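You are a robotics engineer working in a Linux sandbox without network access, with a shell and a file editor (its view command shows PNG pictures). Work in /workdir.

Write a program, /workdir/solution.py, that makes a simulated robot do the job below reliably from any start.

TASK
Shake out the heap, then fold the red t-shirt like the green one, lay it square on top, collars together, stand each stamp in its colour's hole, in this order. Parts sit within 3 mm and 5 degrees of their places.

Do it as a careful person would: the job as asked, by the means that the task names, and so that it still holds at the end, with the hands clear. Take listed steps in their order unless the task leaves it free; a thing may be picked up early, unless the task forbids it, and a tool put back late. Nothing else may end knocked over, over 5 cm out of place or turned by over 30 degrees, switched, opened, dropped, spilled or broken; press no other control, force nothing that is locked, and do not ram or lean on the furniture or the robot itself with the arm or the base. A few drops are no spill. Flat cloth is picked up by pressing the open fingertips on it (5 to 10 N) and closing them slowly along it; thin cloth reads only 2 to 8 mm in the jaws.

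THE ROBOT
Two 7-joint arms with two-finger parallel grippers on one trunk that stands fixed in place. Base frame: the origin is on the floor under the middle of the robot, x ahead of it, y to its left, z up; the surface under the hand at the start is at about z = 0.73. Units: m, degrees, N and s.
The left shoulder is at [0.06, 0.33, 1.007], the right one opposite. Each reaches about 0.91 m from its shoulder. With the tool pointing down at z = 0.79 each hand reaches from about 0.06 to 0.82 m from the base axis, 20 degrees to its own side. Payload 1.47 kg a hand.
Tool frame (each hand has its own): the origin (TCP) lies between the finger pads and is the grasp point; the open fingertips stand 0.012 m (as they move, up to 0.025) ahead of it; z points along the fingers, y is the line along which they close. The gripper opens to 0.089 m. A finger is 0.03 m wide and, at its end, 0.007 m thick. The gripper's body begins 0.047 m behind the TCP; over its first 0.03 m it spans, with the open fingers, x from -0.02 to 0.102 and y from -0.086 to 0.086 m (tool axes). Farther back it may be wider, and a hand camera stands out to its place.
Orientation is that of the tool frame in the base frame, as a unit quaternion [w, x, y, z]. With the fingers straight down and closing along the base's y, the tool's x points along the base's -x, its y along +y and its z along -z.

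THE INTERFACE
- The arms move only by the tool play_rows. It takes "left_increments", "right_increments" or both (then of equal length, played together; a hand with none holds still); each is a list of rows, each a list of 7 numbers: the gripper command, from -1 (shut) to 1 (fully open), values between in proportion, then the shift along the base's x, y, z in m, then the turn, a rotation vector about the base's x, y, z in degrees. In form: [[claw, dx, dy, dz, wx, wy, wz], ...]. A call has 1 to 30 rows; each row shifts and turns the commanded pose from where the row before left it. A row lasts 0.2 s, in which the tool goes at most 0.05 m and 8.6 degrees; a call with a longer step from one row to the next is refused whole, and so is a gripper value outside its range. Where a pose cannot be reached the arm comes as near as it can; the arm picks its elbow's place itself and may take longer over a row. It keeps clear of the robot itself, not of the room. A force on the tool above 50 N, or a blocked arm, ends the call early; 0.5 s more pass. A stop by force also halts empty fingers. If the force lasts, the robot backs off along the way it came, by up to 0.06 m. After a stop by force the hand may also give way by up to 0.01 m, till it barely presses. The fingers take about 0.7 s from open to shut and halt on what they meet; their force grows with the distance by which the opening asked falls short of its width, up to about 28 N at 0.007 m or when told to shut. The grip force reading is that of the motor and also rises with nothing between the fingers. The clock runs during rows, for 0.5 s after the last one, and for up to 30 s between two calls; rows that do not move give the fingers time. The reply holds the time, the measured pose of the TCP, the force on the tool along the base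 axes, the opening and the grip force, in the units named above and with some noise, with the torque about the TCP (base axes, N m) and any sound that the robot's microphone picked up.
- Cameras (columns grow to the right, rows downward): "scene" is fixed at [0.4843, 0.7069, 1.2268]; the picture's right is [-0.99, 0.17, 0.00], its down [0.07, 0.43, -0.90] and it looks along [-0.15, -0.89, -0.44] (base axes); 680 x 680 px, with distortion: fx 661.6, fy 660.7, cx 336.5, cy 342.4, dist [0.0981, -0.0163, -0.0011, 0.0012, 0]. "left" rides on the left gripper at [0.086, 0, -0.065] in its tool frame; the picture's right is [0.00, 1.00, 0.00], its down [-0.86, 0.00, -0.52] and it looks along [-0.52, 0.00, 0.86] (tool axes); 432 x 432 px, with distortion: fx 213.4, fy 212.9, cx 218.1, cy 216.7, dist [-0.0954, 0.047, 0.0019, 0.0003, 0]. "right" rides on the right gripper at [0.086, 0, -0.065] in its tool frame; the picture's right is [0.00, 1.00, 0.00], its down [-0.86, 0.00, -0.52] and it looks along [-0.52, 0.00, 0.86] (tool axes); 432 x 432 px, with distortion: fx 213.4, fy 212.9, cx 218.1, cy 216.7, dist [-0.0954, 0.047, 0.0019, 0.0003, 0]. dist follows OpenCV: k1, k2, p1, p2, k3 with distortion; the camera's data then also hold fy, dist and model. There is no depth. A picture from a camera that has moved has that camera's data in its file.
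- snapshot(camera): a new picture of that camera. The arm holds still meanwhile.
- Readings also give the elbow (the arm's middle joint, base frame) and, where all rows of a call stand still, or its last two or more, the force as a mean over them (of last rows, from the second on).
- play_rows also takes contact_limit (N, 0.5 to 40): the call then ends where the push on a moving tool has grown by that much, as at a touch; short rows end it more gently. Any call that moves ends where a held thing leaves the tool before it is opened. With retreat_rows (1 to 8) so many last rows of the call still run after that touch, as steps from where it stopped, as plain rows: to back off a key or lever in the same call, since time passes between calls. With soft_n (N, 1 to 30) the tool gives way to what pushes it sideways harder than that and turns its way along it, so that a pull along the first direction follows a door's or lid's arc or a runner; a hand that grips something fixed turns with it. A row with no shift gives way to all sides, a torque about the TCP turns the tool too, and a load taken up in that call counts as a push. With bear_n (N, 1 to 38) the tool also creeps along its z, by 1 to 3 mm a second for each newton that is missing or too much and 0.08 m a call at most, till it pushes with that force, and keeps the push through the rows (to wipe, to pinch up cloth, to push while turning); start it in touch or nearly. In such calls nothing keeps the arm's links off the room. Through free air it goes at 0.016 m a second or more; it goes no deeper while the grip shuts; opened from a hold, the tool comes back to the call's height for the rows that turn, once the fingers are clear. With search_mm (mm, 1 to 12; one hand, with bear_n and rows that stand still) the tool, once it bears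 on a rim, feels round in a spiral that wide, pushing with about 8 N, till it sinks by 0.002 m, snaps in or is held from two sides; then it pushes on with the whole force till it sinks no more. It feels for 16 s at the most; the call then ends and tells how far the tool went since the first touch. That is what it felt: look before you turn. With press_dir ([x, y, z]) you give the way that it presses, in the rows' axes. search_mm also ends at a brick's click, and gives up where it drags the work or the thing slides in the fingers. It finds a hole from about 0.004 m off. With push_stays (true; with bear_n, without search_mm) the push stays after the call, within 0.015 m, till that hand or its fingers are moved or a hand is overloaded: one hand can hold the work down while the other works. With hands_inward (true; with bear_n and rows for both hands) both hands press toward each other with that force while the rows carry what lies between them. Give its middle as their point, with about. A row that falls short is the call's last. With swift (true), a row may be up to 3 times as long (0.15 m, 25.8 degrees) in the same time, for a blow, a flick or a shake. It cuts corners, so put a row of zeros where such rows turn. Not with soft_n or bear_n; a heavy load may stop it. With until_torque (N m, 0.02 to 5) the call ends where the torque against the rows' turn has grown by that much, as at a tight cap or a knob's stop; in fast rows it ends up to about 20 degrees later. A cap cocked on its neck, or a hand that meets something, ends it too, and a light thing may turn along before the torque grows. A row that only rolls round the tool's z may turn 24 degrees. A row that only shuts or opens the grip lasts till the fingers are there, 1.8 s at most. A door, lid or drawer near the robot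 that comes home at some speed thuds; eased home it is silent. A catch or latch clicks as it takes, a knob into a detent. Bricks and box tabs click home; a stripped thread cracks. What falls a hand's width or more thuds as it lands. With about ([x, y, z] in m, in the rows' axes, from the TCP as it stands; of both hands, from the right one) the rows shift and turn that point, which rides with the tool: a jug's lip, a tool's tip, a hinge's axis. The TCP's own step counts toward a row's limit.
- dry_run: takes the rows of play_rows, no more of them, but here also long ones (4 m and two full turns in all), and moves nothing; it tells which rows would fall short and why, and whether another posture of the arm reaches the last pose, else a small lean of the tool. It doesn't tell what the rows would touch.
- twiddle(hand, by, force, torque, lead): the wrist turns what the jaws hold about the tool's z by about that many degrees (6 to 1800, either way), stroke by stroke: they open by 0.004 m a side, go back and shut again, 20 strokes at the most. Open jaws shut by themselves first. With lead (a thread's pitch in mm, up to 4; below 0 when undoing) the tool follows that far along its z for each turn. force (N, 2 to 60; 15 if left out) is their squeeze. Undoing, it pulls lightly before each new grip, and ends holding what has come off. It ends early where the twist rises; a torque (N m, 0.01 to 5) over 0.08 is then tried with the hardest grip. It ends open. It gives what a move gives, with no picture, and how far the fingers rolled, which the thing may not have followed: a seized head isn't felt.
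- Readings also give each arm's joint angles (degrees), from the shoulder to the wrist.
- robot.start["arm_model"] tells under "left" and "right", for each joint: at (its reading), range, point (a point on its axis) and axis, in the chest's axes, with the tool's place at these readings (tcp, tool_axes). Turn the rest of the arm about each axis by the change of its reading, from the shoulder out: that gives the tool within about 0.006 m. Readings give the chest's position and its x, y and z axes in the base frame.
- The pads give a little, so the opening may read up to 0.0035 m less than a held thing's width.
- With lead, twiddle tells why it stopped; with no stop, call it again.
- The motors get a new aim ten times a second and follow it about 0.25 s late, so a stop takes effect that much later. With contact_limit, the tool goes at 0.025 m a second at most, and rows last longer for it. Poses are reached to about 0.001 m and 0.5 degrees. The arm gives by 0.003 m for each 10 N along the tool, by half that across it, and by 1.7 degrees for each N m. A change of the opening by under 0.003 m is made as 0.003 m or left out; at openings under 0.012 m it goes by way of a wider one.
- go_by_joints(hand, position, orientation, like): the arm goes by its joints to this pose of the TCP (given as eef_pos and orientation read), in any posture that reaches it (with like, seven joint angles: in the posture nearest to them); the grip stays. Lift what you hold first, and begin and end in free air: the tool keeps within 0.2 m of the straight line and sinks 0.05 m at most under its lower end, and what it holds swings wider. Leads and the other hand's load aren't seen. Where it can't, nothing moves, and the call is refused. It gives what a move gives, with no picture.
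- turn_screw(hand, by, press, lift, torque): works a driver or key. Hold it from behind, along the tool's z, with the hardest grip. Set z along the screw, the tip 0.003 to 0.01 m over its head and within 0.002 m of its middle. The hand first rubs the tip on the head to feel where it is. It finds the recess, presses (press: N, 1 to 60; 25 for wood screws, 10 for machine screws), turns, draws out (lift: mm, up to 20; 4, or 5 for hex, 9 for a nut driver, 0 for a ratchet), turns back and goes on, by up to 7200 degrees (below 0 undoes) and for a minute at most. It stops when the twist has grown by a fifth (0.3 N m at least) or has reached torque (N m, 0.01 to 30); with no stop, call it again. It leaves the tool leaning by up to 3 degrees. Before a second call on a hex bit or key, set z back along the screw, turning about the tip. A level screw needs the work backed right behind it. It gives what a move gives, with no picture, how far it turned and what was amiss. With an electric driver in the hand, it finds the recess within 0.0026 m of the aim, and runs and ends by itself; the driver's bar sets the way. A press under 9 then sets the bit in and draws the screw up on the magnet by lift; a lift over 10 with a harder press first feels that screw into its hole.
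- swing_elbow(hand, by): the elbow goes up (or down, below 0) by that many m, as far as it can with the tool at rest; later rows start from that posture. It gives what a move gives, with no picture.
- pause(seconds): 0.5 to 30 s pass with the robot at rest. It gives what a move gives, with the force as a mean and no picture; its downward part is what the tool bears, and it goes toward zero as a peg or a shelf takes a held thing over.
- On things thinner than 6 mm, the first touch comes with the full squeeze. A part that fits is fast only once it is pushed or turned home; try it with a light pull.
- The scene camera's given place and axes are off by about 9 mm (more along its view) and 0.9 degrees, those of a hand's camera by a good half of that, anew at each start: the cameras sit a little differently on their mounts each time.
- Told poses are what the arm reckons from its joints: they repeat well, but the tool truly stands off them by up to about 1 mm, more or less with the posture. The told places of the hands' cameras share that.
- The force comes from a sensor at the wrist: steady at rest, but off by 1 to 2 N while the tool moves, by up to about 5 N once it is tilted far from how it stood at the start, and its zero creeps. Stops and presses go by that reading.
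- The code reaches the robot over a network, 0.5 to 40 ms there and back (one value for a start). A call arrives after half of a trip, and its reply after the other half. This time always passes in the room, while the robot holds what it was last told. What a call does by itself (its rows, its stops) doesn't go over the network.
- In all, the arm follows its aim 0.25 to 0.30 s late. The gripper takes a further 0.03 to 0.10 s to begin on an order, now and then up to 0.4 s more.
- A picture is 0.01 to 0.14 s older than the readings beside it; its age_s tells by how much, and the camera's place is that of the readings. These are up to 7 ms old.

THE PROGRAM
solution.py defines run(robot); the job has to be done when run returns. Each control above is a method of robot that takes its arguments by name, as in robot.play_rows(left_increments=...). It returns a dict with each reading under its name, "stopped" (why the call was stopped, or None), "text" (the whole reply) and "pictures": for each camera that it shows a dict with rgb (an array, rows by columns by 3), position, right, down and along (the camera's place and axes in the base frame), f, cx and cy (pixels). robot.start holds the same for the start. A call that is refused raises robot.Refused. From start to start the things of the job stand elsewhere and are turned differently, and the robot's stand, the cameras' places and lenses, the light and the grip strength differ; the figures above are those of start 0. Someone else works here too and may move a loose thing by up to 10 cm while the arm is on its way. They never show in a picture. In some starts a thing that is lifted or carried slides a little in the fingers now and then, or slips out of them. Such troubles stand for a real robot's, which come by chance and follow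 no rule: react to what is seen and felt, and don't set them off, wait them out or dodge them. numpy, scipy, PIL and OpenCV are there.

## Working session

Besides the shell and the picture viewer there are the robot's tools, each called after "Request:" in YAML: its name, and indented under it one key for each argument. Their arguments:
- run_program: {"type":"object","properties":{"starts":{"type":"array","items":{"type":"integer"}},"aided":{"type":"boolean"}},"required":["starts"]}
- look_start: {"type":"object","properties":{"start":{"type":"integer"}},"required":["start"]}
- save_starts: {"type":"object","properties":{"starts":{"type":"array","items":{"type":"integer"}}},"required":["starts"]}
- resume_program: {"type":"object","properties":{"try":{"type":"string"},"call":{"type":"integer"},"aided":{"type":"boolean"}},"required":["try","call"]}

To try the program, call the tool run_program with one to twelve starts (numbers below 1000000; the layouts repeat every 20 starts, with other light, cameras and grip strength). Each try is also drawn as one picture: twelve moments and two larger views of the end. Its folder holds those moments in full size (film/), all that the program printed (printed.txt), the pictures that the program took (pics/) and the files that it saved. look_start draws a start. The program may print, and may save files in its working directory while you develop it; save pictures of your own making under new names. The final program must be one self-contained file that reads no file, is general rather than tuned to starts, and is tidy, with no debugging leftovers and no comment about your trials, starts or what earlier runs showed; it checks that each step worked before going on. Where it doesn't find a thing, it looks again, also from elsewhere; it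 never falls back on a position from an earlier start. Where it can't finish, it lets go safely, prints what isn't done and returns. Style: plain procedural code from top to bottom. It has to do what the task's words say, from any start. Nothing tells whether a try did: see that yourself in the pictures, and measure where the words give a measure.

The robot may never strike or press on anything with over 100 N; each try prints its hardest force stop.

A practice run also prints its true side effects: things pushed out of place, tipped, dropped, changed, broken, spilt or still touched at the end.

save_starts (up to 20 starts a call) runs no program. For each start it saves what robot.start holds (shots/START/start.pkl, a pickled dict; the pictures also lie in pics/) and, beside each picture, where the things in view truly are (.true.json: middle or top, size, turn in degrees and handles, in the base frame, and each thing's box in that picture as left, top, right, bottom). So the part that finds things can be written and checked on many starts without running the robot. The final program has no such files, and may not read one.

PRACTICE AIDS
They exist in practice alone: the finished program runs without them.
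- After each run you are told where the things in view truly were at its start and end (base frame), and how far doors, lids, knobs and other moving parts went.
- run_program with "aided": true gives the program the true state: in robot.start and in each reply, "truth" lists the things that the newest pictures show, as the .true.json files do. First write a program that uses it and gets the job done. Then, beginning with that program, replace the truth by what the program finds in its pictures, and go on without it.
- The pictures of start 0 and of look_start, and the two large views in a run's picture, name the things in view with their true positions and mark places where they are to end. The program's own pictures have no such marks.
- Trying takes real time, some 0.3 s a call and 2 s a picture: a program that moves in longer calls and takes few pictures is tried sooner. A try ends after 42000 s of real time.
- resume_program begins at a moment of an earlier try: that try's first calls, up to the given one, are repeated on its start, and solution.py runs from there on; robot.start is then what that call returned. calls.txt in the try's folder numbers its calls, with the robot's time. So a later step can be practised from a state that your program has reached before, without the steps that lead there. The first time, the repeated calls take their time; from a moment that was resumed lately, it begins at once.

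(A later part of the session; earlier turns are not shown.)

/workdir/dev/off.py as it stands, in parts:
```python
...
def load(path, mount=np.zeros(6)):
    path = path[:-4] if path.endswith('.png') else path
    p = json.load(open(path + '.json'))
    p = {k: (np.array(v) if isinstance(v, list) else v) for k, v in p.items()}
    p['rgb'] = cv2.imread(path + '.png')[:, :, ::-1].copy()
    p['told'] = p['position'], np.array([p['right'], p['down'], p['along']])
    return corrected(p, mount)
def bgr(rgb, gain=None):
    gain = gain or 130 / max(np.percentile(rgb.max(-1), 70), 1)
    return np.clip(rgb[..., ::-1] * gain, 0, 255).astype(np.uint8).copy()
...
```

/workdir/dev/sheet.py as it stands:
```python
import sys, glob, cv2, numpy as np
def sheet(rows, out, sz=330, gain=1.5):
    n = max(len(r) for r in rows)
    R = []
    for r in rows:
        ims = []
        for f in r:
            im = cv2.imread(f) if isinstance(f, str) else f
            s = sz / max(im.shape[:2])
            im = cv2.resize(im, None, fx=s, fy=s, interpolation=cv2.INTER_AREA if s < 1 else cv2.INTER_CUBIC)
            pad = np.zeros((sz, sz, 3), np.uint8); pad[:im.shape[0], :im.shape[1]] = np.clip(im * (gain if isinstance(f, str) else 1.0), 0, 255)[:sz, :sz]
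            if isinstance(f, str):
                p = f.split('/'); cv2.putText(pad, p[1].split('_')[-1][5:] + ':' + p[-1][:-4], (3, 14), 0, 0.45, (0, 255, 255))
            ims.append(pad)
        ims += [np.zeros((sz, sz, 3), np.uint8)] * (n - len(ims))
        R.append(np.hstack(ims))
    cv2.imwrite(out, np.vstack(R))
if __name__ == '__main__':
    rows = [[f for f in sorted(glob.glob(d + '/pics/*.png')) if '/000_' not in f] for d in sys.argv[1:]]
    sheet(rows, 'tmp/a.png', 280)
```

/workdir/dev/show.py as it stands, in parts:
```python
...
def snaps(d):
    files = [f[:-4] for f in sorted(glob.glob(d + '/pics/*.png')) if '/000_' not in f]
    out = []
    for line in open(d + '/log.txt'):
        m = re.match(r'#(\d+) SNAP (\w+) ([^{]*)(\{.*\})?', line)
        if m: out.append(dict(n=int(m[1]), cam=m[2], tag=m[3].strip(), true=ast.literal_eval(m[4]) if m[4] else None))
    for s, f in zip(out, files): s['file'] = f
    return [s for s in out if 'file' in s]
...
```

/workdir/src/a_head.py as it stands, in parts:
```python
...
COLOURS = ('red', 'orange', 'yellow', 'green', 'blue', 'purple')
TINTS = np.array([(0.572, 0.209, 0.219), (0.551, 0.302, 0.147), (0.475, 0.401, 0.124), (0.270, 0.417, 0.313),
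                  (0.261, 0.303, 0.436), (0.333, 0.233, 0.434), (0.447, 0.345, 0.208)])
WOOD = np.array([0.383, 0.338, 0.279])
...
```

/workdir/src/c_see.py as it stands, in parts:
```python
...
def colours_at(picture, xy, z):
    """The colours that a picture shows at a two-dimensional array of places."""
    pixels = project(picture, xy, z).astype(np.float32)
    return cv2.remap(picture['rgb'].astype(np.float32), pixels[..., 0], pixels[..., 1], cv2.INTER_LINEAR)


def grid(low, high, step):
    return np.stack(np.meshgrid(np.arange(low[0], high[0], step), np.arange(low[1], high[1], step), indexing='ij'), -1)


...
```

```bash
cd /workdir; for f in dev/cfake.py dev/kfake.py dev/wrap.py dev/m_stamps.py dev/ids.py dev/build.sh dev/off.py tmp/t2.py; do echo "#### $f"; cat $f; done; ls runs runs/010* | head -60
```

```text
#### dev/cfake.py
"""Kinematic robot + a crude one-layer cloth + flat-shaded pictures: for code paths only."""
import sys; sys.path.insert(0, '/workdir/dev')
import off
from kfake import *
from scipy.spatial import Delaunay
WHITE = np.array([200., 195, 185])
def paint(t, v=0.55): return tuple(float(x) for x in np.array(TINTS[t]) * 3 * WHITE * v)
class CFake(KFake):
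    def __init__(s, k, seed=0, flat=None):
        super().__init__(k)
        s.dy = -0.2 * (k == 13); rng = np.random.default_rng(seed)
        rim = along(np.r_[OUTLINE, OUTLINE[:1]], 0.02); poly = OUTLINE.astype(np.float32)
        G = grid((-0.24, 0.0), (0.25, 0.42), 0.02).reshape(-1, 2)
        G = G[[cv2.pointPolygonTest(poly, tuple(map(float, p)), True) > 0.011 for p in G]]
        s.uv = np.r_[rim, G]; T = Delaunay(s.uv + rng.normal(0, 1e-5, s.uv.shape)).simplices
        s.T = T[[cv2.pointPolygonTest(poly, tuple(map(float, p)), True) > 0.0005 for p in s.uv[T].mean(1)]]
        E = np.unique(np.sort(np.r_[s.T[:, :2], s.T[:, 1:], s.T[:, ::2]], 1), axis=0)
        n = len(s.uv); s.E = E; s.L = length(s.uv[E[:, 0]] - s.uv[E[:, 1]])
        D = np.zeros((len(E), n)); D[np.arange(len(E)), E[:, 0]] = 1; D[np.arange(len(E)), E[:, 1]] = -1
        import scipy.sparse as sp
        s.k = 150.; s.Dt = sp.csr_matrix(D.T); s.A = np.eye(n) + s.k * D.T @ D
        s.pins = {}; s.factor()
        if flat is not None:
            s.x = np.c_[placed(flat, s.uv), np.full(n, TABLE)]
        else:
            p = s.uv - (0, 0.2)
            for _ in range(3):
                d = heading(rng.uniform(0, 360)); c = np.median(p @ d); p = p - 2 * np.maximum(p @ d - c - 0.02, 0)[:, None] * d
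            s.x = np.c_[p - p.mean(0) + (0.42, 0.155 + s.dy), np.full(n, TABLE)]
        s.v = np.zeros((n, 3)); s.awake = 0; s.cost = 0; s.film = []; s.prev = {}
    def factor(s):
        s.idx = np.concatenate([p[0] for p in s.pins.values()] + [np.zeros(0, int)]).astype(int)
        A = s.A.copy(); A[s.idx, s.idx] += 3000; s.inv = np.linalg.inv(A).astype(np.float32)
    def width(s, h): return s.w[h] if s.w[h] > 0.005 else 0.004 * (h in s.pins)
    def row(s, kw):
        for h in HANDS:
            if s.w[h] < 0.005 and s.prev.get(h, (0, 0, 1))[2] >= 0.005:
                q = s.R[h].inv().apply(s.x - s.p[h])
                idx = np.where((np.abs(q[:, 0]) < 0.017) & (np.abs(q[:, 1]) < 0.019) & (q[:, 2] < 0.04) & (q[:, 2] > 0))[0]
                if len(idx): s.pins[h] = idx, q[idx] * (1, 0.9, 1); s.factor()
            if s.w[h] > 0.005 and h in s.pins: del s.pins[h]; s.factor()
        now = {h: s.R[h].apply(q) + s.p[h] for h, (i, q) in s.pins.items()}
        s.awake = 6 if s.pins else s.awake - 1
        if s.awake > 0:
            s.cost += 0.2; goal = np.concatenate(list(now.values()) + [np.zeros((0, 3))]); was = s.x[s.idx].copy(); N = 12; dt = 0.2 / N
            for i in range(N):
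                y = s.x + dt * s.v * 0.95 + (0, 0, -9.8 * dt * dt); x = y.copy(); tgt = was + (goal - was) * (i + 1) / N; f = np.zeros_like(x)
                for it in range(8):
                    d = x[s.E[:, 0]] - x[s.E[:, 1]]; l = length(d) + 1e-9
                    b = y + f + s.k * (s.Dt @ (d * (s.L / l)[:, None])); b[s.idx] += 3000 * tgt
                    x = s.x + s.inv @ (b - s.A @ s.x - np.bincount(s.idx, minlength=len(x))[:, None] * 3000 * s.x).astype(np.float32)
                    f[:, 2] = np.maximum(f[:, 2] + (TABLE - x[:, 2]) * 1.0, 0)
                    t = f[:, :2] - (x - s.x)[:, :2]; f[:, :2] = t * np.minimum(1, 0.6 * f[:, 2] / (length(t) + 1e-12))[:, None]
                x[:, 2] = np.maximum(x[:, 2], TABLE)
                s.v = (x - s.x) / dt; s.x = x
        else: s.v *= 0
        s.prev = {h: (0, 0, s.w[h]) for h in HANDS}
        if kw.get('contact_limit') and len(s.pins) == 2:
            m = [s.uv[s.pins[h][0]].mean(0) for h in HANDS]
            if length(now['left'].mean(0) - now['right'].mean(0)) > length(m[0] - m[1]): return 'touch'
    def snapshot(s, camera):
        p = s.camera(camera); p['place'] = p['position']; p['axes'] = np.array([p['right'], p['down'], p['along']])
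        im = np.zeros((432, 432, 3), np.uint8); im[:] = paint('wood')
        def fill(xy, z, col):
            px = project(p, xy, z)
            if px.min() > -2000: cv2.fillPoly(im, [np.round(px * 16).astype(np.int32)], col, cv2.LINE_AA, 4)
        box = lambda c, a, b: along(np.array(c) + np.array([(-a, -b), (a, -b), (a, b), (-a, b), (-a, -b)]), 0.02)
        disc = lambda c, r: np.array(c) + r * heading(np.arange(0, 360, 10))
        fill(box((0.367, -0.128 + s.dy), 0.145, 0.025), STRIP_Z, paint('white', 1))
        for i, c in enumerate(COLOURS): fill(disc((0.482 - 0.0462 * i, -0.128 + s.dy), 0.02), STRIP_Z, paint(c))
        fill(box((0.367, -0.268 + s.dy), 0.108, 0.088), STRIP_Z - 0.004, paint('green')); fill(disc((0.325, -0.268 + s.dy), 0.04), STRIP_Z, paint('white', 1))
        X = s.x[s.T]; U = s.uv[s.T]
        cr = lambda a: (a[:, 1, 0] - a[:, 0, 0]) * (a[:, 2, 1] - a[:, 0, 1]) - (a[:, 1, 1] - a[:, 0, 1]) * (a[:, 2, 0] - a[:, 0, 0])
        front = cr(X) * cr(U) < 0; flake = front & (length(U.mean(1) - (0, 0.26)) < 0.045)
        for i in np.argsort(flake): fill(X[i, :, :2], X[i, :, 2] + 0.004, paint('white', 1) if flake[i] else paint('red', 0.5 if front[i] else 0.35))
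        for side in (1, -1):
            c = np.array([(a, side * (s.w[camera] / 2 + b), c) for a in (-0.015, 0.015) for b in (0, 0.012) for c in (-0.03, 0.018)])
            c = s.R[camera].apply(c) + s.p[camera]; px = project(p, c[:, :2], c[:, 2]); px = px[px.min(1) > -2000]
            if len(px) > 2: cv2.fillConvexPoly(im, cv2.convexHull(px.astype(np.int32)), (25, 25, 25))
        p['rgb'] = im
        if s.p[camera][2] > 1.0: s.film.append(im[..., ::-1].copy())
        return dict(pictures={camera: p})
def start(k, seed=0, flat=None):
    r = CFake(k, seed, flat); st = r.start
    state.clear()
    state.update(robot=r, reply=r.reply(), model=st['arm_model'], chest=np.array(st['chest position']), mount={h: np.zeros(6) for h in HANDS},
                 white={h: WHITE for h in HANDS}, wall=-0.484 + r.dy, began=time.time(),
                 rings={c: np.array((0.482 - 0.0462 * i, -0.128 + r.dy)) for i, c in enumerate(COLOURS)})
    state['aim'] = {h: measured(h, at(yaw=0, width=WIDE)) for h in HANDS}
    for h in HANDS:
        room, plan = best_plan({h: [from_home(h, at(HOME[h][:2], HOME[h][2], 180, (0, 0), WIDE))]}); begin_plan(plan)
    return r
def verbose(*a):
    print(*[round(v, 4) if isinstance(v, float) else v for v in a], flush=True)
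if __name__ == '__main__':
    k, seed = int(sys.argv[1]), int(sys.argv[2])
    show = ('SHIRT', 'STEP', 'FOLDED', 'PILE', 'LAID', 'stretched', 'option')
    off.note = lambda *a: verbose(*(a[:3] if a[0] == 'option' else a)) if a[0] in show else None
    flat = [float(v) for v in sys.argv[3:]] or None
    r = start(k, seed, flat); t = time.time()
    da = off.draw_aside
    def cheat(shirt, pose, side):
        ok = da(shirt, pose, side); u = r.uv - r.uv.mean(0); x = r.x[:, :2] - r.x[:, :2].mean(0)
        th = np.degrees(np.arctan2((u[:, 0] * x[:, 1] - u[:, 1] * x[:, 0]).sum(), (u * x).sum())) + 90
        r.x[:, :2] = placed((*r.x[:, :2].mean(0), th), u); return ok
    off.draw_aside = cheat
    try: fold_shirt()
    finally:
        print('cloth s', round(r.cost), 'robot s', round(r.r['t']), 'real', round(time.time() - t), 'worst', np.min(r.worst, 0)[:3], np.max(r.worst, 0)[3])
        sheet([r.film[i:i + 7] for i in range(0, len(r.film), 7)], '/workdir/tmp/f%d.png' % seed, 260)
#### dev/kfake.py
"""Kinematic stand-in robot on top of the program's own arm model (no pictures of its own)."""
import copy
from off import *
class Refused(Exception): pass
class KFake:
    Refused = Refused
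    def __init__(s, k):
        s.start = pickle.load(open(f'/workdir/shots/{k}/start.pkl', 'rb'))
        s.r = {a: copy.deepcopy(b) for a, b in s.start.items() if a not in ('pictures', 'arm_model')}
        state.update(model=s.start['arm_model'], chest=np.array(s.start['chest position']))
        s.q = {h: np.array(s.r[h + '_joint angles'])[None] for h in HANDS}
        s.p = {h: np.array(s.r[h + '_eef_pos'], float) for h in HANDS}
        s.R = {h: Rotation.from_quat(np.roll(s.r[h + '_orientation'], -1)) for h in HANDS}
        s.w = {h: WIDE for h in HANDS}
        s.worst = []
    def state_of(s, h):
        axes = s.R[h].as_matrix()
        lean = unit(axes[:2, 2]) * np.degrees(np.arccos(np.clip(-axes[2, 2], -1, 1)))
        level = Rotation.from_rotvec([-lean[1], lean[0], 0], degrees=True).apply(axes[:, 0])
        return np.array([[*s.p[h], angle(-level), *lean, 0]])
    def reply(s, text='', stopped=None):
        r = s.r = dict(s.r, text=text, stopped=stopped)
        for h in HANDS:
            r[h + '_eef_pos'] = s.p[h].tolist(); r[h + '_orientation'] = np.roll(s.R[h].as_quat(), 1).tolist()
            r[h + '_joint angles'] = s.q[h][0].tolist(); r[h + '_width'] = s.width(h)
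        return r
    def width(s, h): return max(s.w[h], 0.004)
    def row(s, kw): pass
    def play_rows(s, left_increments=None, right_increments=None, swift=False, **kw):
        rows = {h: r for h, r in zip(HANDS, (left_increments, right_increments)) if r}
        n = len(next(iter(rows.values()))); assert 1 <= n <= 30 and all(len(r) == n for r in rows.values())
        for i in range(n):
            for h in rows:
                row = np.array(rows[h][i]); f = 3 if swift else 1
                assert length(row[1:4]) <= 0.05 * f and length(row[4:]) <= 8.6 * f and -1 <= row[0] <= 1, row
                s.p[h] = s.p[h] + row[1:4]; s.R[h] = Rotation.from_rotvec(row[4:], degrees=True) * s.R[h]; s.w[h] = (row[0] + 1) * WIDE / 2
                for _ in range(2): s.q[h] = step_toward(h, s.q[h], s.state_of(h))
            b = {h: arm_balls(h, s.q[h]) for h in HANDS}
            apart = (length(b['left'][0][0][:, None] - b['right'][0][0]) - BALL_RADII - BALL_RADII[:, None]).min()
            s.worst.append((b['left'][1][0], b['right'][1][0], apart, max(length(b[h][0][0, -1] - s.p[h]) for h in HANDS)))
            if min(s.worst[-1][:3]) < -0.02 or s.worst[-1][3] > 0.01:
                f = sys._getframe(); names = []
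                while f: names.append(f.f_code.co_name); f = f.f_back
                if names[3:6] != getattr(s, 'told', None): print('   !!', np.round(s.worst[-1], 3), names[3:6], s.p['left'], s.p['right'], s.q['left'].round(), s.q['right'].round())
                s.told = names[3:6]
            s.r['t'] += 0.2
            stop = s.row(dict(kw, swift=swift))
            if stop: return s.reply('', stop)
        s.r['t'] += 0.5
        return s.reply()
    def go_by_joints(s, hand, position, orientation, like):
        s.p[hand] = np.array(position); s.R[hand] = Rotation.from_quat(np.roll(orientation, -1)); s.q[hand] = np.array(like)[None]
        s.r['t'] += 3
        return s.reply()
    def pause(s, seconds): return s.reply()
    def camera(s, h):
        p = dict(s.start['pictures'][h]); R = s.R[h].as_matrix()
        a = np.radians(31.2)
        p.update(position=s.p[h] + R @ CAMERA, right=R[:, 1], down=R @ [-np.cos(a), 0, -np.sin(a)], along=R @ [-np.sin(a), 0, np.cos(a)])
        return p
    def snapshot(s, camera): return dict(pictures={camera: s.camera(camera)})
#### dev/wrap.py
# ================= development only
import pickle as _pickle
np.set_printoptions(precision=4, suppress=True, linewidth=250)
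def note(*a):
    with open('log.txt', 'a') as f:
        print('  *', *[round(v, 4) if isinstance(v, float) else v for v in a], file=f)
class Logged:
    def __init__(s, robot):
        s.robot, s.start, s.Refused, s.n, s.t, s.truth = robot, robot.start, robot.Refused, 0, robot.start.get('t', 0), {}
        s.keep(robot.start)
        note('began', time.time())
    def keep(s, r):
        for th in r.get('truth', []):
            s.truth[th['name']] = th
    def __getattr__(s, name):
        def f(**kw):
            t = time.time()
            try:
                r = getattr(s.robot, name)(**kw)
            except s.Refused as e:
                note('REFUSED', name, e); raise
            s.n += 1
            s.keep(r)
            with open('calls.pkl', 'ab') as o:
                _pickle.dump((name, kw, {k: v for k, v in r.items() if k != 'pictures'}, {k: state.get(k) for k in ('mount', 'white', 'wall', 'rings')}), o)
            with open('log.txt', 'a') as o:
                if 't' in r:
                    n = max([len(v) for k, v in kw.items() if k.endswith('increments')] + [0])
                    print('#%d %s n=%d t=%.1f dt=%.1f real=%.0f' % (s.n, name, n, r['t'], r['t'] - s.t, time.time() - t),
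                          *[f"| {h[0]} {np.array(r[h+'_eef_pos'])} w={r[h+'_width']} F={r[h+'_force']} J={np.round(r[h+'_joint angles']).astype(int).tolist()}"
                            for h in HANDS if kw.get('hand') == h or h + '_increments' in kw], file=o)
                    s.t = r['t']
                    for line in r['text'].split('\n'):
                        if not line.startswith(('t:', 'left_', 'right_', 'chest', 'left joints allow', 'right joints allow')):
                            print('   >', line, file=o)
                else:
                    print('#%d SNAP %s' % (s.n, kw.get('camera')), file=o)
            return r
        return f
def guarded(job, robot):
    import traceback
    robot = Logged(robot)
    try:
        job(robot)
    except Exception:
        note('CRASH', traceback.format_exc()); print('CRASH', traceback.format_exc()[-300:])
    note('ended', time.time())
#### dev/m_stamps.py
_take = take_stamp
DROPS = {2: 'blue', 4: 'yellow', 6: 'purple', 7: 'red', 9: 'green', 10: 'orange', 12: 'blue', 14: 'green'}
def take_stamp(colour, stamp, ways, costs):
    way = _take(colour, stamp, ways, costs)
    if way is not None and DROPS.get(state['lane']) == colour and not state.get('dropped'):
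        state['dropped'] = True
        note('TEST DROP')
        xy = way[3, :2] * 0.7 + way[4, :2] * 0.3 if state['lane'] % 4 else np.array([0.62, way[4, 1] + 0.07])
        go({'right': at(xy, None, None, (10, 12))})
        go({'right': at(width=0.05)}, {'rows': 4})
        return None
    return way
def job(robot):
    state['lane'] = which(robot)
    if get_ready(robot):
        print('missing', stand_stamps())
def run(robot):
    guarded(job, robot)
#### dev/ids.py
IDS = {0: [0.3886, 0.0458, 1.0585, 0.3454, -0.3074, 0.9993], 1: [0.389, 0.043, 1.0975, 0.3915, -0.2467, 1.0209], 2: [0.3879, 0.0538, 1.0764, 0.3965, -0.3292, 1.0828], 3: [0.3856, 0.0679, 1.095, 0.4252, -0.3401, 1.0687], 4: [0.4532, 0.0911, 1.0097, 0.4329, -0.3128, 1.0463], 5: [0.3885, 0.0482, 1.0696, 0.3614, -0.3307, 1.0962], 6: [0.3895, 0.0411, 1.0727, 0.4519, -0.364, 1.0583], 7: [0.4598, 0.0507, 1.0012, 0.3957, -0.2399, 1.0878], 8: [0.4965, 0.0817, 0.989, 0.4352, -0.3103, 1.0589], 9: [0.4596, 0.0535, 1.0159, 0.4474, -0.4115, 1.0535], 10: [0.4573, 0.0714, 1.0444, 0.3926, -0.2449, 1.0711], 11: [0.3881, 0.0495, 1.0962, 0.4063, -0.3463, 1.0261], 12: [0.3902, 0.0356, 1.0975, 0.4439, -0.3675, 0.9922], 13: [0.4546, -0.0864, 1.0095, 0.3798, -0.5429, 1.0961], 14: [0.462, 0.0205, 1.097, 0.411, -0.3662, 1.0807], 15: [0.4436, 0.1321, 1.015, 0.4038, -0.2278, 1.0848], 16: [0.4513, 0.1027, 1.0211, 0.4144, -0.3021, 1.0583], 17: [0.4627, 0.0111, 1.0053, 0.3567, -0.3656, 1.0957], 18: [0.3899, 0.0323, 1.0977, 0.3737, -0.2731, 1.0704], 19: [0.3848, 0.0726, 1.0887, 0.377, -0.2687, 1.0864]}
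def which(robot):
    v = np.array(list(robot.start['left_eef_pos']) + list(robot.start['right_eef_pos']))
    return min(IDS, key=lambda k: np.linalg.norm(v - IDS[k]))
#### dev/build.sh
#!/bin/bash
# build.sh main.py : development build
cd /workdir; cat src/*.py dev/wrap.py "$@" > solution.py; python3 -m py_compile solution.py
#### dev/off.py
"""Offline access to the program's functions and to saved pictures."""
import sys, glob, json, pickle, os
sys.path.insert(0, '/workdir/dev')
import numpy as np, cv2
np.set_printoptions(precision=4, suppress=True, linewidth=220)
def note(*a, **k): pass
for _f in sorted(glob.glob('/workdir/src/*.py')):
    exec(compile(open(_f).read(), _f, 'exec'))
from sheet import sheet
def load(path, mount=np.zeros(6)):
    path = path[:-4] if path.endswith('.png') else path
    p = json.load(open(path + '.json'))
    p = {k: (np.array(v) if isinstance(v, list) else v) for k, v in p.items()}
    p['rgb'] = cv2.imread(path + '.png')[:, :, ::-1].copy()
    p['told'] = p['position'], np.array([p['right'], p['down'], p['along']])
    return corrected(p, mount)
def bgr(rgb, gain=None):
    gain = gain or 130 / max(np.percentile(rgb.max(-1), 70), 1)
    return np.clip(rgb[..., ::-1] * gain, 0, 255).astype(np.uint8).copy()
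def calls(d):
    f = open(d + '/calls.pkl', 'rb'); out = []
    while True:
        try: out.append(pickle.load(f))
        except EOFError: return out
def shots(d):
    """{call number: picture as the program had it (with 'truth')}"""
    cs = calls(d); files = [f for f in sorted(glob.glob(d + '/pics/*.png')) if '/000_' not in f]
    out = {}
    snaps = [(i + 1, c) for i, c in enumerate(cs) if c[0] == 'snapshot']
    for (n, c), f in zip(snaps, files):
        cam = c[1]['camera']; st = c[3]
        p = load(f, st['mount'].get(cam, np.zeros(6))); p['white'] = (st['white'] or {}).get(cam); p['cam'] = cam
        p['truth'] = {t['name']: t for t in c[2].get('truth', [])}; p['rings'] = st['rings']
        out[n] = p
    return out
def use_model(k):
    st = pickle.load(open(f'/workdir/shots/{k % 20}/start.pkl', 'rb'))
    state.update(reply=st, model=st['arm_model'], chest=np.array(st['chest position']), wall=-0.48 - 0.2 * (k % 20 == 13))
    state['aim'] = {h: measured(h, at(yaw=0, width=WIDE)) for h in HANDS}
    return st
#### tmp/t2.py
import sys; sys.path.insert(0,'/workdir/dev')
import show
from off import *
import time
ims=[]
for k in (1,2,11,15,16,17,13,0):
    d=f'runs/005_start{k}'
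    for s in show.snaps(d):
        if s['tag']!='laid' or s['true']['lies_open']<0.5: continue
        p=load(s['file']); 
        wood=np.median(colours_at(p,grid((0.3,0.0),(0.8,0.5),0.01),TABLE).reshape(-1,3),0)
        px=colours_at(p,grid((0.3,0.0),(0.8,0.5),0.01),TABLE).reshape(-1,3); px=px[px[:,1]>np.percentile(px[:,1],60)]; wood=np.median(px,0)
        p['white']=wood/np.array(TINTS['wood'])/3*1.35
        t=time.time(); sh=garment([p],(0.47,0.17),0.734,'red'); pose=fit_pattern(sh); t=time.time()-t
        G=grid((0.15,-0.15),(0.85,0.55),0.0015); im=bgr(colours_at(p,G,0.734))[::-1,::-1].copy()
        pix=lambda q:np.round(np.c_[(0.55-q[:,1])/0.0015,(0.85-q[:,0])/0.0015]).astype(np.int32)
        cv2.polylines(im,[pix(sh['rim'])],True,(0,255,0)); cv2.polylines(im,[pix(placed(pose,OUTLINE))],True,(255,255,0))
        cv2.putText(im,'%d#%d A=%.3f print=%d t=%.1f'%(k,s['n'],len(sh['cloth'])*CELL**2,len(sh['print']),t),(3,18),0,0.6,(0,255,255),1)
        ims.append(im)
sheet([ims[i:i+4] for i in range(0,len(ims),4)],'tmp/a.png',466)
print(cv2.contourArea(OUTLINE.astype(np.float32)))
runs:
002_start1
003_start0
004_start0
004_start1
004_start11
004_start3
004_start5
005_start0
005_start1
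005_start11
005_start13
005_start15
005_start16
005_start17
005_start2
005_start3
005_start4
005_start5
005_start6
006_start13
006_start33
007_start0
007_start1
007_start2
007_start3
007_start4
007_start5
008_start13
008_start15
008_start9
009_start0
009_start1
009_start10
009_start13
009_start15
009_start2
009_start4
009_start5
009_start6
009_start7
009_start8
009_start9
010_start21
010_start22
010_start23
010_start24
010_start26
010_start27
010_start29
010_start30
010_start32
010_start34
010_start53
010_start8

runs/010_start21:
calls.pkl
calls.txt
film
```

View /workdir/start0/pics/000_scene.png

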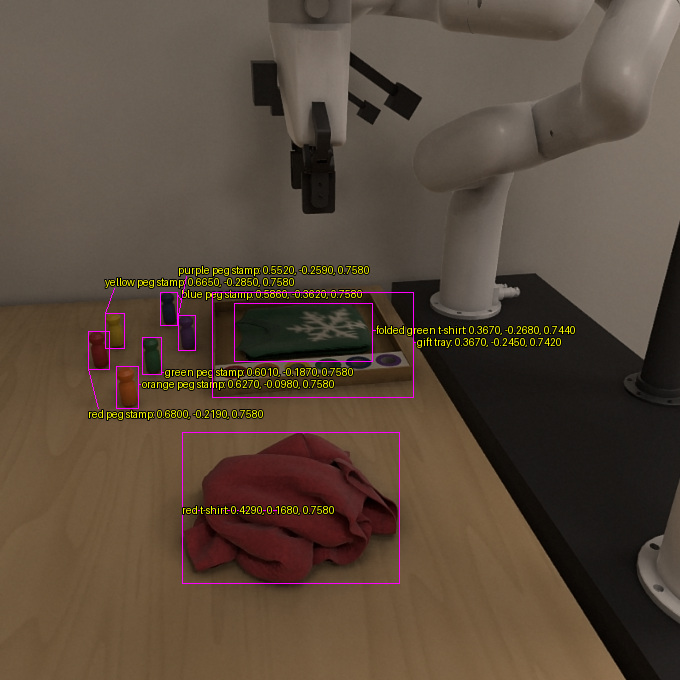

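```bash
cd /workdir; cat dev/show.py; cat dev/e3.py; ls runs/005_start1 runs/005_start1/film; cat shots/0/pics/000_scene.true.json | head -c 3000
```

```text
"""Contact sheet of tagged pictures: hand pictures as top views, with true corners."""
import sys, re, ast, glob, os
sys.path.insert(0, '/workdir/dev')
from vis import *
from sheet import sheet
def snaps(d):
    files = [f[:-4] for f in sorted(glob.glob(d + '/pics/*.png')) if '/000_' not in f]
    out = []
    for line in open(d + '/log.txt'):
        m = re.match(r'#(\d+) SNAP (\w+) ([^{]*)(\{.*\})?', line)
        if m: out.append(dict(n=int(m[1]), cam=m[2], tag=m[3].strip(), true=ast.literal_eval(m[4]) if m[4] else None))
    for s, f in zip(out, files): s['file'] = f
    return [s for s in out if 'file' in s]
def draw(s, d, box=(0.15, 0.85, -0.15, 0.55), res=0.002, z=0.734):
    p = load(s['file'])
    g = 110 / np.median(p['rgb'][:200].mean(-1))
    if s['cam'] == 'scene' or s['tag'].startswith(('hang', 'raw')):
        im = np.clip(p['rgb'][:, :, ::-1] * g, 0, 255).astype(np.uint8).copy()
        px = lambda q: tuple(int(v) for v in project(p, np.array(q)))
    else:
        im = top(p, z, *box, res, grid=False, gain=g)
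        px = lambda q: (int((box[3] - q[1]) / res), int((box[1] - q[0]) / res))
    k = im.shape[0] / 350
    if s['true']:
        for q, n in zip(s['true']['own_corners'] + [s['true']['neck']], 'H H U U N'.split()):
            cv2.circle(im, px(q), int(3 * k), dict(H=(255, 255, 0), U=(0, 255, 0), N=(255, 0, 0))[n], -1)
    cv2.putText(im, '%s #%d %s' % (d.split('start')[-1], s['n'], s['tag']), (3, int(16 * k)), 0, 0.55 * k, (0, 255, 255), int(round(k)))
    return im
if __name__ == '__main__':
    pat, sz = sys.argv[1], int(sys.argv[2])
    per = int(os.environ.get('PER', 1))
    rows = [[draw(s, d) for s in snaps(d) if re.search(pat, s['cam'] + ' ' + s['tag'])] for d in sys.argv[3:]]
    rows = [sum(rows[i:i + per], []) for i in range(0, len(rows), per)]
    sheet(rows, 'tmp/a.png', sz)

def inward(m, p, radius=0.035):
    near = (m > 0) & (np.hypot(GX - p[0], GY - p[1]) < radius)
    return unit(np.array([GX[near].mean(), GY[near].mean()]) - p)

def pinch(grips, others={}):
    above, low, shut, up = dict(others), {}, {}, {}
    for h, (g, closing) in grips.items():
        yaw = free_yaw(h, g, closing)
        lean = reach_lean(h, g, 0.80)
        side = heading(closing + 90)
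        lean = side * np.clip((lean @ side) * 1.3, -35, 35)
        t = np.radians(np.linalg.norm(lean))
        tip = g - unit(lean) * 0.024 * np.sin(t)
        z = TABLE + 0.024 * np.cos(t) + 0.012 * np.sin(t)
        above[h] = at(tip, 0.83, yaw, lean, S['open'])
        low[h] = at(z=z + 0.001)
        shut[h] = at(z=z + 0.003, width=0.0)
        up[h] = at(z=z + 0.04)
    go(above, {h: at(z=0.785) for h in grips}, dict(low, rows=2), dict(rows=1), dict(shut, rows=S['ramp'], ramp=True), dict(rows=2))
    go(up)
    return all(S['r'][h + '_width'] > 0.001 for h in grips)

def hold(h, xy, z, yaw=None):
    return at(xy, z, yaw, reach_lean(h, xy, z))

def view(h, xy, z=1.12):
    d = np.asarray(xy) - SHOULDER[h][:2]
    return at(xy, z, angle(d) + 180, unit(d) * 25, 0.0888)

def one_hand(h):
    o = 'right' if h == 'left' else 'left'
    sgn = 1 if h == 'left' else -1
    top = np.array([0.42, 0.2 if h == 'left' else 0.12])
    yaw = free_yaw(h, top, 90) if h == 'left' else 230
    park = at([0.42, -0.2], 1.1, 230, [0, 10]) if o == 'right' else at([0.42, 0.5], 1.1, 190, [10, 0])
    go({h: at(z=0.9), o: at(z=max(0.9, S['aim'][o][2]))}, {h: hold(h, top, 1.27, yaw), o: park})
    go({h: at(z=1.33), 'step': 0.14}, {}, {h: at(z=1.22), 'step': 0.14}, {}, {h: at(z=1.33), 'step': 0.14}, {}, {h: at(z=1.22), 'step': 0.14}, swift=True)
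    snap('scene', 'hang')
    if h == 'left':
        go({h: hold(h, [0.42, 0.03], 1.17), o: at([0.42, -0.25])}, {h: at([0.42, 0.50], 0.775, None, [0, 0]), o: view(o, [0.45, 0.1])})
    else:
        go({h: hold(h, [0.40, 0.37], 1.19), o: at([0.45, 0.62])}, {h: at([0.40, -0.04], 0.79, None, [0, 15]), o: view(o, [0.50, 0.33])})
    m, c = red_top(snap(o, 'rope'))
    d = np.linalg.norm(c - S['aim'][h][:2], axis=1)
    tip = c[np.argmax(d)]
    log('tip', tip, 'length', d.max())
    return m, tip, d.max()

def two_hands(width, direction):
    mid = np.array([0.47, 0.17])
    a, b = S['aim']['left'], S['aim']['right']
    turn = (90 - angle(a[:2] - b[:2]) + 180) % 360 - 180
    half = np.linalg.norm(a[:2] - b[:2]) / 2
    legs = [{h: at(z=0.88) for h in HANDS}]
    k = max(2, int(abs(turn) / 30) + 1)
    for i in range(1, k + 1):
        f = i / k
        c = (a[:2] + b[:2]) / 2 * (1 - f) + mid * f
        d = heading(90 - turn * (1 - f)) * (half * (1 - f) + max(width / 2, half) * f)
        legs.append({h: hold(h, c + s * d, 0.88 + 0.35 * f, S['aim'][h][3] + turn * f) for h, s in (('left', 1), ('right', -1))})
    go(*legs)
    snap('scene', 'before stretch')
    go({'left': at([0.47, 0.17 + 0.26]), 'right': at([0.47, 0.17 - 0.26]), 'step': 0.01}, contact_limit=3.0)
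    log('STRETCH', np.linalg.norm(pose('left')[0] - pose('right')[0]), S['r']['left_force'], S['r']['right_force'])
    ys = {h: S['aim'][h][1] - s * 0.002 for h, s in (('left', 1), ('right', -1))}
    both = lambda x, z, **kw: dict({h: at([x, ys[h]], z) for h in HANDS}, **kw)
    go(both(0.47, 1.29, step=0.14), {}, both(0.47, 1.19, step=0.14), {}, both(0.47, 1.29, step=0.14), {}, both(0.47, 1.19, step=0.14), swift=True)
    snap('scene', 'hang2'); snap('left', 'hang2')
    x0, x1 = (0.23, 0.68) if direction > 0 else (0.72, 0.25)
    lay = lambda x, z, **kw: dict({h: hold(h, [x, ys[h]], z) for h in HANDS}, **kw)
    go(lay(x0, 1.13), lay(x1 - direction * 0.07, 0.79), lay(x1, 0.768))
    go({h: at(width=0.04) for h in HANDS}, {h: at(z=0.85) for h in HANDS}, dict(left=view('left', [0.55, 0.2], 1.13), right=at([0.42, -0.2], 1.05, 230, [0, 10])))
    return red_top(snap('left', 'laid'))

def free_tests():
    ready()
    for name, rows in (('updown', [0.1, -0.1] * 3), ('updown0', [0.1, 0, -0.1, 0] * 3), ('small', [0.05, -0.05] * 4), ('two', [0.07, 0.07, -0.07, -0.07] * 2), ('long', [0.14, 0, 0, -0.14, 0, 0])):
        for ax in (2, 0):
            log('SWIFT', name, ax)
            call('play_rows', left_increments=[[1] + [v * (i == ax) for i in range(3)] + [0, 0, 0] for v in rows], swift=True)
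    log('SWIFT wrist')
    call('play_rows', left_increments=[[1, 0, 0, 0, 0, v, 0] for v in [20, -20] * 3], swift=True)
    log('plain')
    call('play_rows', left_increments=[[1, 0, 0, v, 0, 0, 0] for v in [0.05, -0.05] * 4])
    go(dict(left=at([0.42, 0.45])))
    for s in (view('right', [0.45, -0.2], 1.1), at([0.42, -0.15], 0.92, 200, [20, 0]), at([0.36, -0.15], 0.92, 270, [0, 0]), at([0.36, -0.12], 0.92, 130, [0, 0]),
              at([0.27, -0.123], 0.84, 180, [0, 0]), at([0.47, -0.123], 0.84, 180, [0, 0]), at([0.65, -0.25], 0.95, 180, [15, 0]), at([0.61, -0.211], 0.85, 180, [0, 0]), at([0.61, -0.211], 0.85, 270, [0, 0])):
        go(dict(right=s))
        snap('right')

def run(robot):
    begin(robot)
    k = which(robot)
    log('layout', k, time.time())
    if k == 3:
        return free_tests()
    S['ramp'] = (1, 2, 3)[k % 3]
    S['open'] = 0.045
    m, c = red_top(robot.start['pictures']['left'])
    ready()
    mid = np.array([GX[m > 0].mean(), GY[m > 0].mean()])
    tip = c[np.argmax(np.linalg.norm(c - mid, axis=1))]
    n = inward(m, tip)
    pinch({'left': (tip + n * 0.012, angle(n))})
    m, tip, length = one_hand('left')
    n = inward(m, tip)
    pinch({'right': (tip + n * 0.012, angle(n) + 90 * (k % 2))}, {'left': at(width=0.06)})
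    m, tip, length = one_hand('right')
    n = inward(m, tip)
    pinch({'left': (tip + n * 0.015, 0)})
    m, c = two_hands(length - 0.03, -1)
    last = None
    for rnd in range(2):
        own = np.array(S['true']['own_corners'])[:, :2]
        gap = np.array([np.linalg.norm(c - p, axis=1).min() for p in own])
        pairs = [(0, 1), (2, 3), (1, 2), (0, 3)]
        cost = [max(gap[i], gap[j], 0.012) + 0.001 * q + (0.02 if (i, j) == last else 0) + (np.linalg.norm(own[i] - own[j]) < 0.15) for q, (i, j) in enumerate(pairs)]
        last = pairs[int(np.argmin(cost))]
        pts = [c[np.argmin(np.linalg.norm(c - own[i], axis=1))] for i in last]
        pts.sort(key=lambda p: np.linalg.norm(p - SHOULDER['right'][:2]))
        log('PAIR', last, gap, pts)
        closing = angle(pts[1] - pts[0]) + 90
        pinch({h: (p + inward(m, p) * 0.018, closing) for h, p in zip(('right', 'left'), pts)})
        m, c = two_hands({(0, 1): 0.22, (2, 3): 0.36}.get(last, 0.22), 1 if rnd else -1)
    log('total', time.time() - S['t0'])
runs/005_start1:
calls.txt
film
film.png
log.txt
pics
printed.txt
solution.py

runs/005_start1/film:
00_0s.png
01_11s.png
02_19s.png
03_35s.png
04_40s.png
05_49s.png
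06_67s.png
07_76s.png
08_85s.png
09_96s.png
10_102s.png
11_110s.png
{"time_s": 0.0, "things": [{"name": "red t-shirt", "centre": [0.429, 0.168, 0.758], "corners": [[0.328, 0.217, 0.741], [0.348, 0.072, 0.737], [0.523, 0.135, 0.768], [0.53, 0.232, 0.742]], "top_z": 0.803, "own_corners": [[0.465, 0.223, 0.732], [0.373, 0.222, 0.732], [0.338, 0.201, 0.731], [0.52, 0.186, 0.731]], "lies_open": 0.2, "neck": [0.379, 0.08, 0.732], "box": [182, 432, 399, 583]}, {"name": "red peg stamp", "centre": [0.68, -0.219, 0.758], "size": [0.022, 0.022, 0.056], "yaw": -70.0, "tilt": 0, "foot_top_z": [0.73, 0.786], "box": [88, 331, 109, 369]}, {"name": "orange peg stamp", "centre": [0.627, -0.098, 0.758], "size": [0.022, 0.022, 0.056], "yaw": -68.0, "tilt": 0, "foot_top_z": [0.73, 0.786], "box": [116, 366, 138, 408]}, {"name": "yellow peg stamp", "centre": [0.665, -0.285, 0.758], "size": [0.022, 0.022, 0.056], "yaw": -101.0, "tilt": 0, "foot_top_z": [0.73, 0.786], "box": [105, 313, 124, 348]}, {"name": "green peg stamp", "centre": [0.601, -0.187, 0.758], "size": [0.022, 0.022, 0.056], "yaw": -107.0, "tilt": 0, "foot_top_z": [0.73, 0.786], "box": [142, 337, 161, 374]}, {"name": "blue peg stamp", "centre": [0.586, -0.362, 0.758], "size": [0.022, 0.022, 0.056], "yaw": -116.0, "tilt": 0, "foot_top_z": [0.73, 0.786], "box": [160, 292, 177, 325]}, {"name": "purple peg stamp", "centre": [0.552, -0.259, 0.758], "size": [0.022, 0.022, 0.056], "yaw": -94.0, "tilt": 0, "foot_top_z": [0.73, 0.786], "box": [178, 315, 195, 350]}, {"name": "folded green t-shirt", "centre": [0.367, -0.268, 0.744], "size": [0.189, 0.229, 0.021], "yaw": -91.0, "tilt": 0, "foot_top_z": [0.734, 0.755], "box": [234, 303, 372, 361]}, {"name": "gift tray", "centre": [0.367, -0.245, 0.742], "size": [0.29, 0.29, 0.024], "yaw": -90.0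, "tilt": 0, "foot_top_z": [0.73, 0.754], "box": [212, 292, 413, 397]}]}
```

```bash
cd /workdir; python3 - <<'E'
import re
s=open('dev/cfake.py').read()
s=s.replace("np.array(TINTS[t]) * 3","np.array(dict(zip(COLOURS, TINTS), wood=WOOD, white=np.ones(3) / 3)[t]) * 3")
open('dev/cfake.py','w').write(s)
s=open('tmp/t2.py').read()
s=s.replace("np.array(TINTS['wood'])","WOOD")
open('tmp/t2.py','w').write(s)
E
python3 tmp/t2.py
```

```text
0.13671800129894907
```

View /workdir/tmp/a.png

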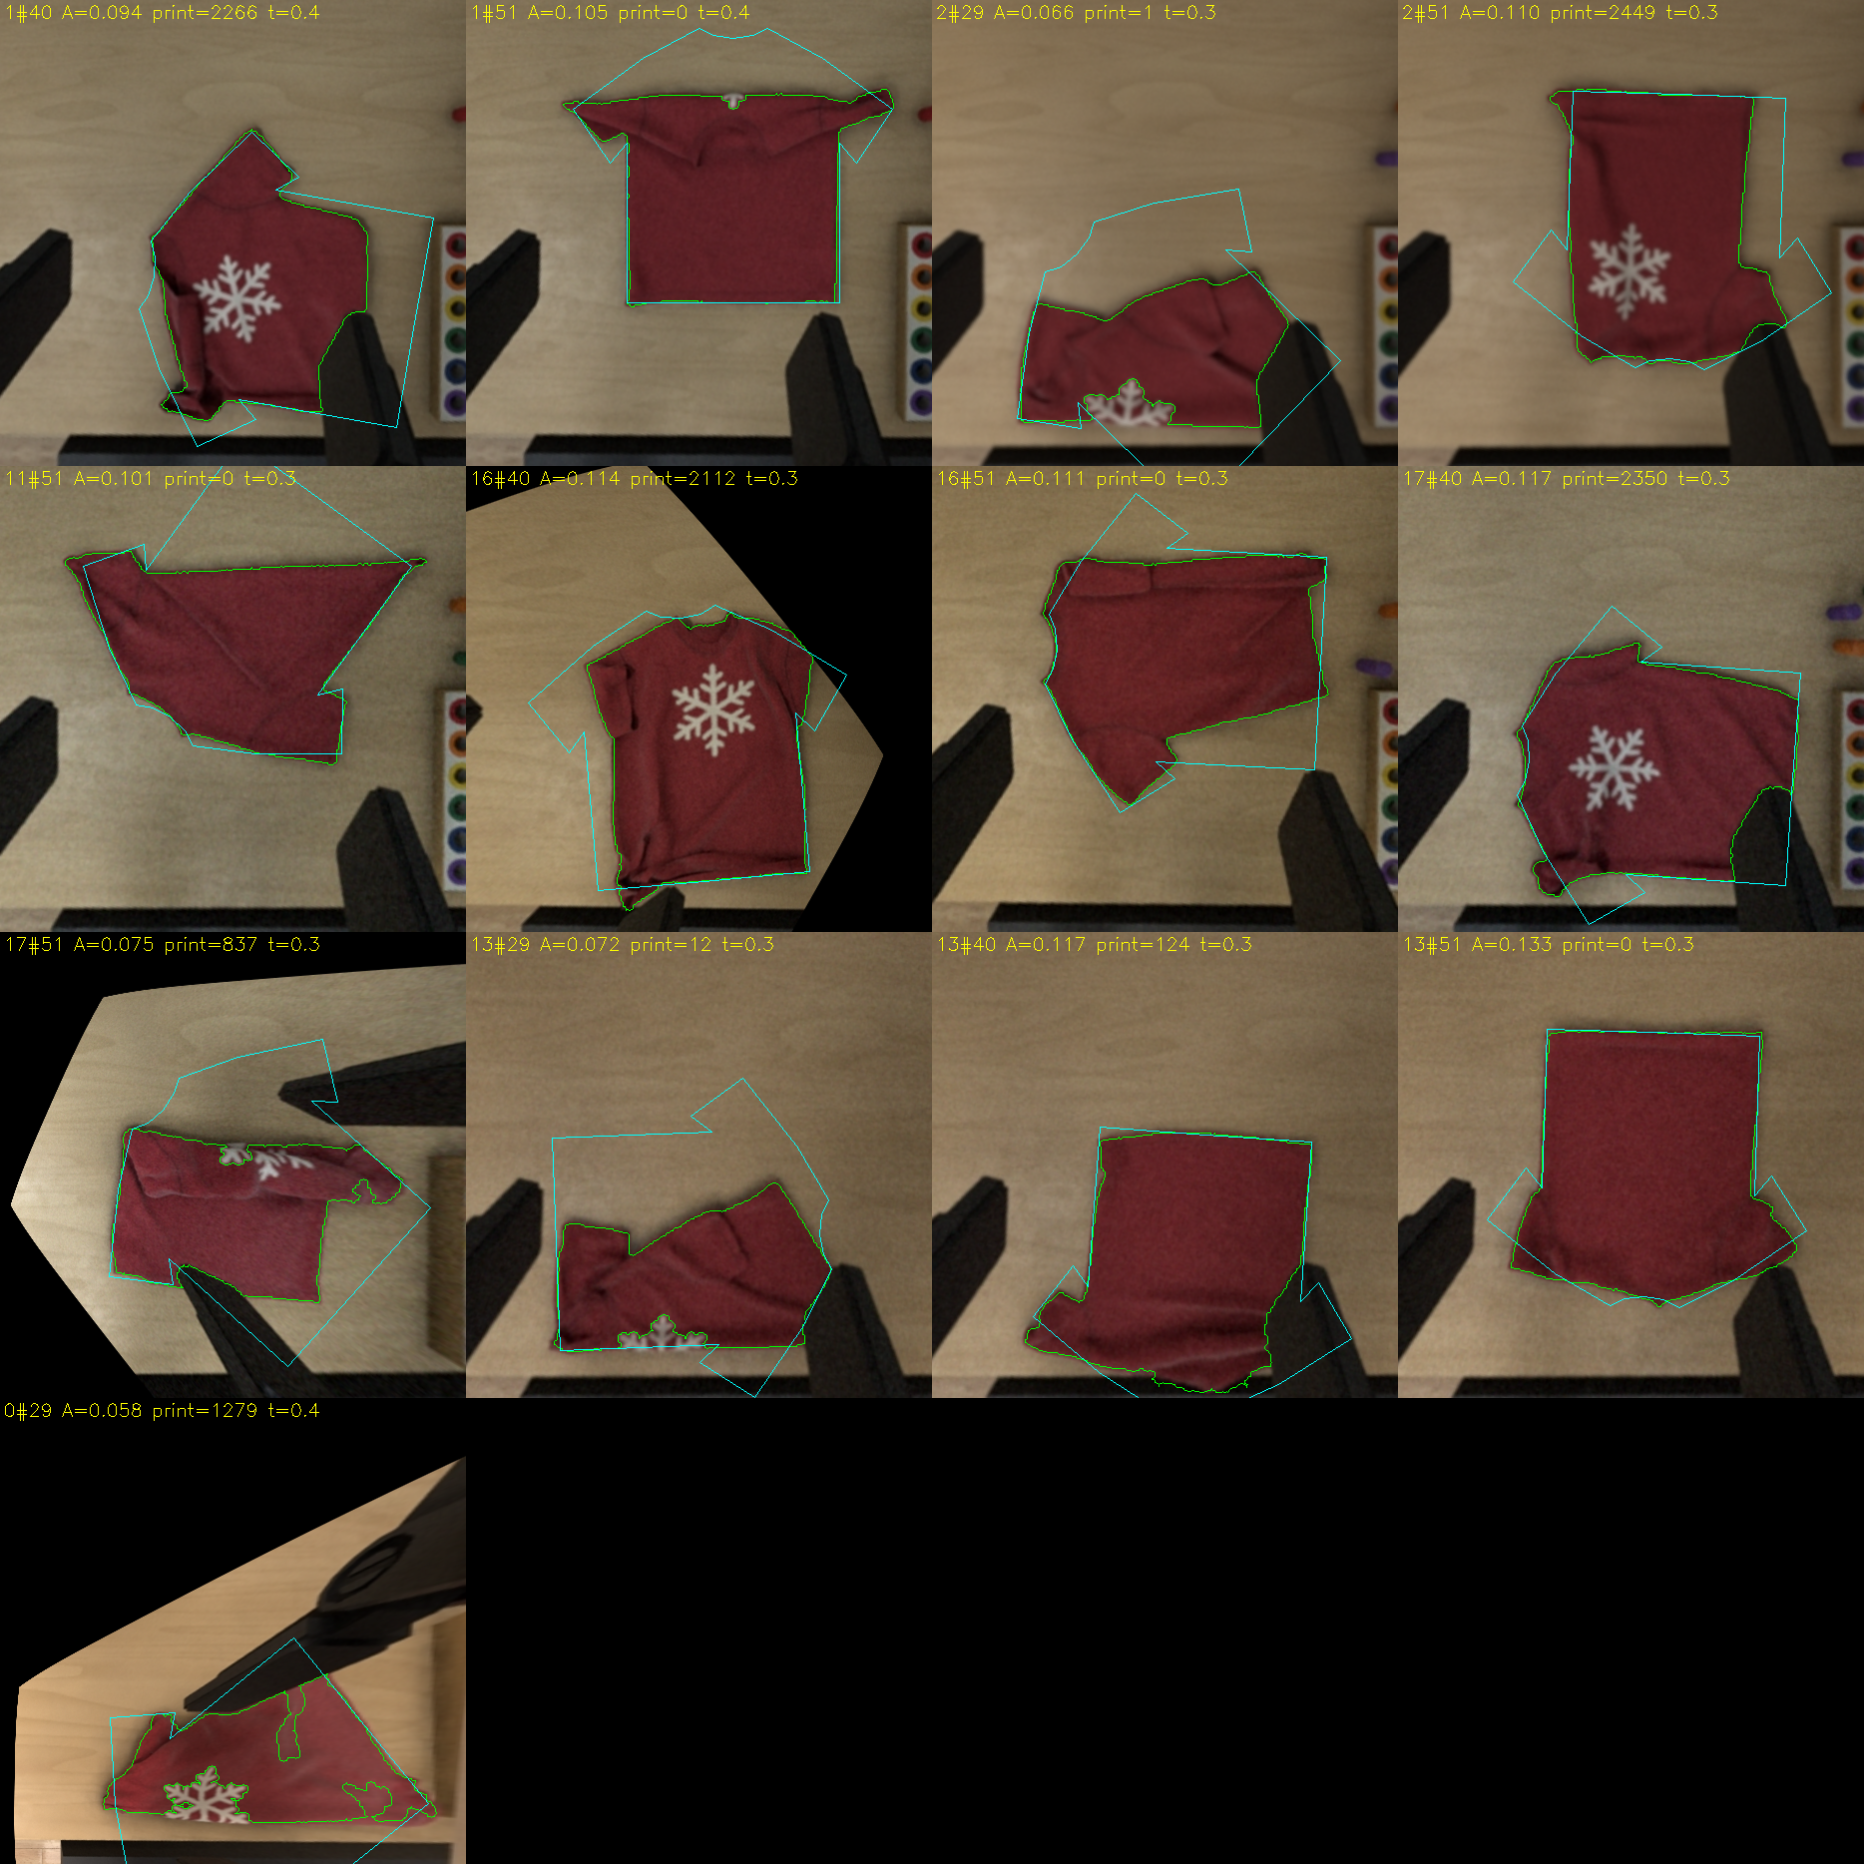

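```bash
cd /workdir; python3 - <<'E'
import sys; sys.path.insert(0,'/workdir/dev')
from off import *
ims=[cv2.imread(f) for f in ('runs/005_start13/film/00_0s.png','runs/005_start1/film/00_0s.png')]
print([i.shape for i in ims])
import show
for d in ('runs/005_start13','runs/005_start1'):
    for s in show.snaps(d):
        if s['tag']=='rope' and s['cam']=='left':
            p=load(s['file']); G=grid((0.0,-0.5),(1.2,1.2),0.003); ims.append(bgr(colours_at(p,G,0.73))[::-1,::-1].copy())
sheet([ims[:2],ims[2:]],'tmp/a.png',560)
E
```

```text
[(400, 640, 3), (400, 640, 3)]
```

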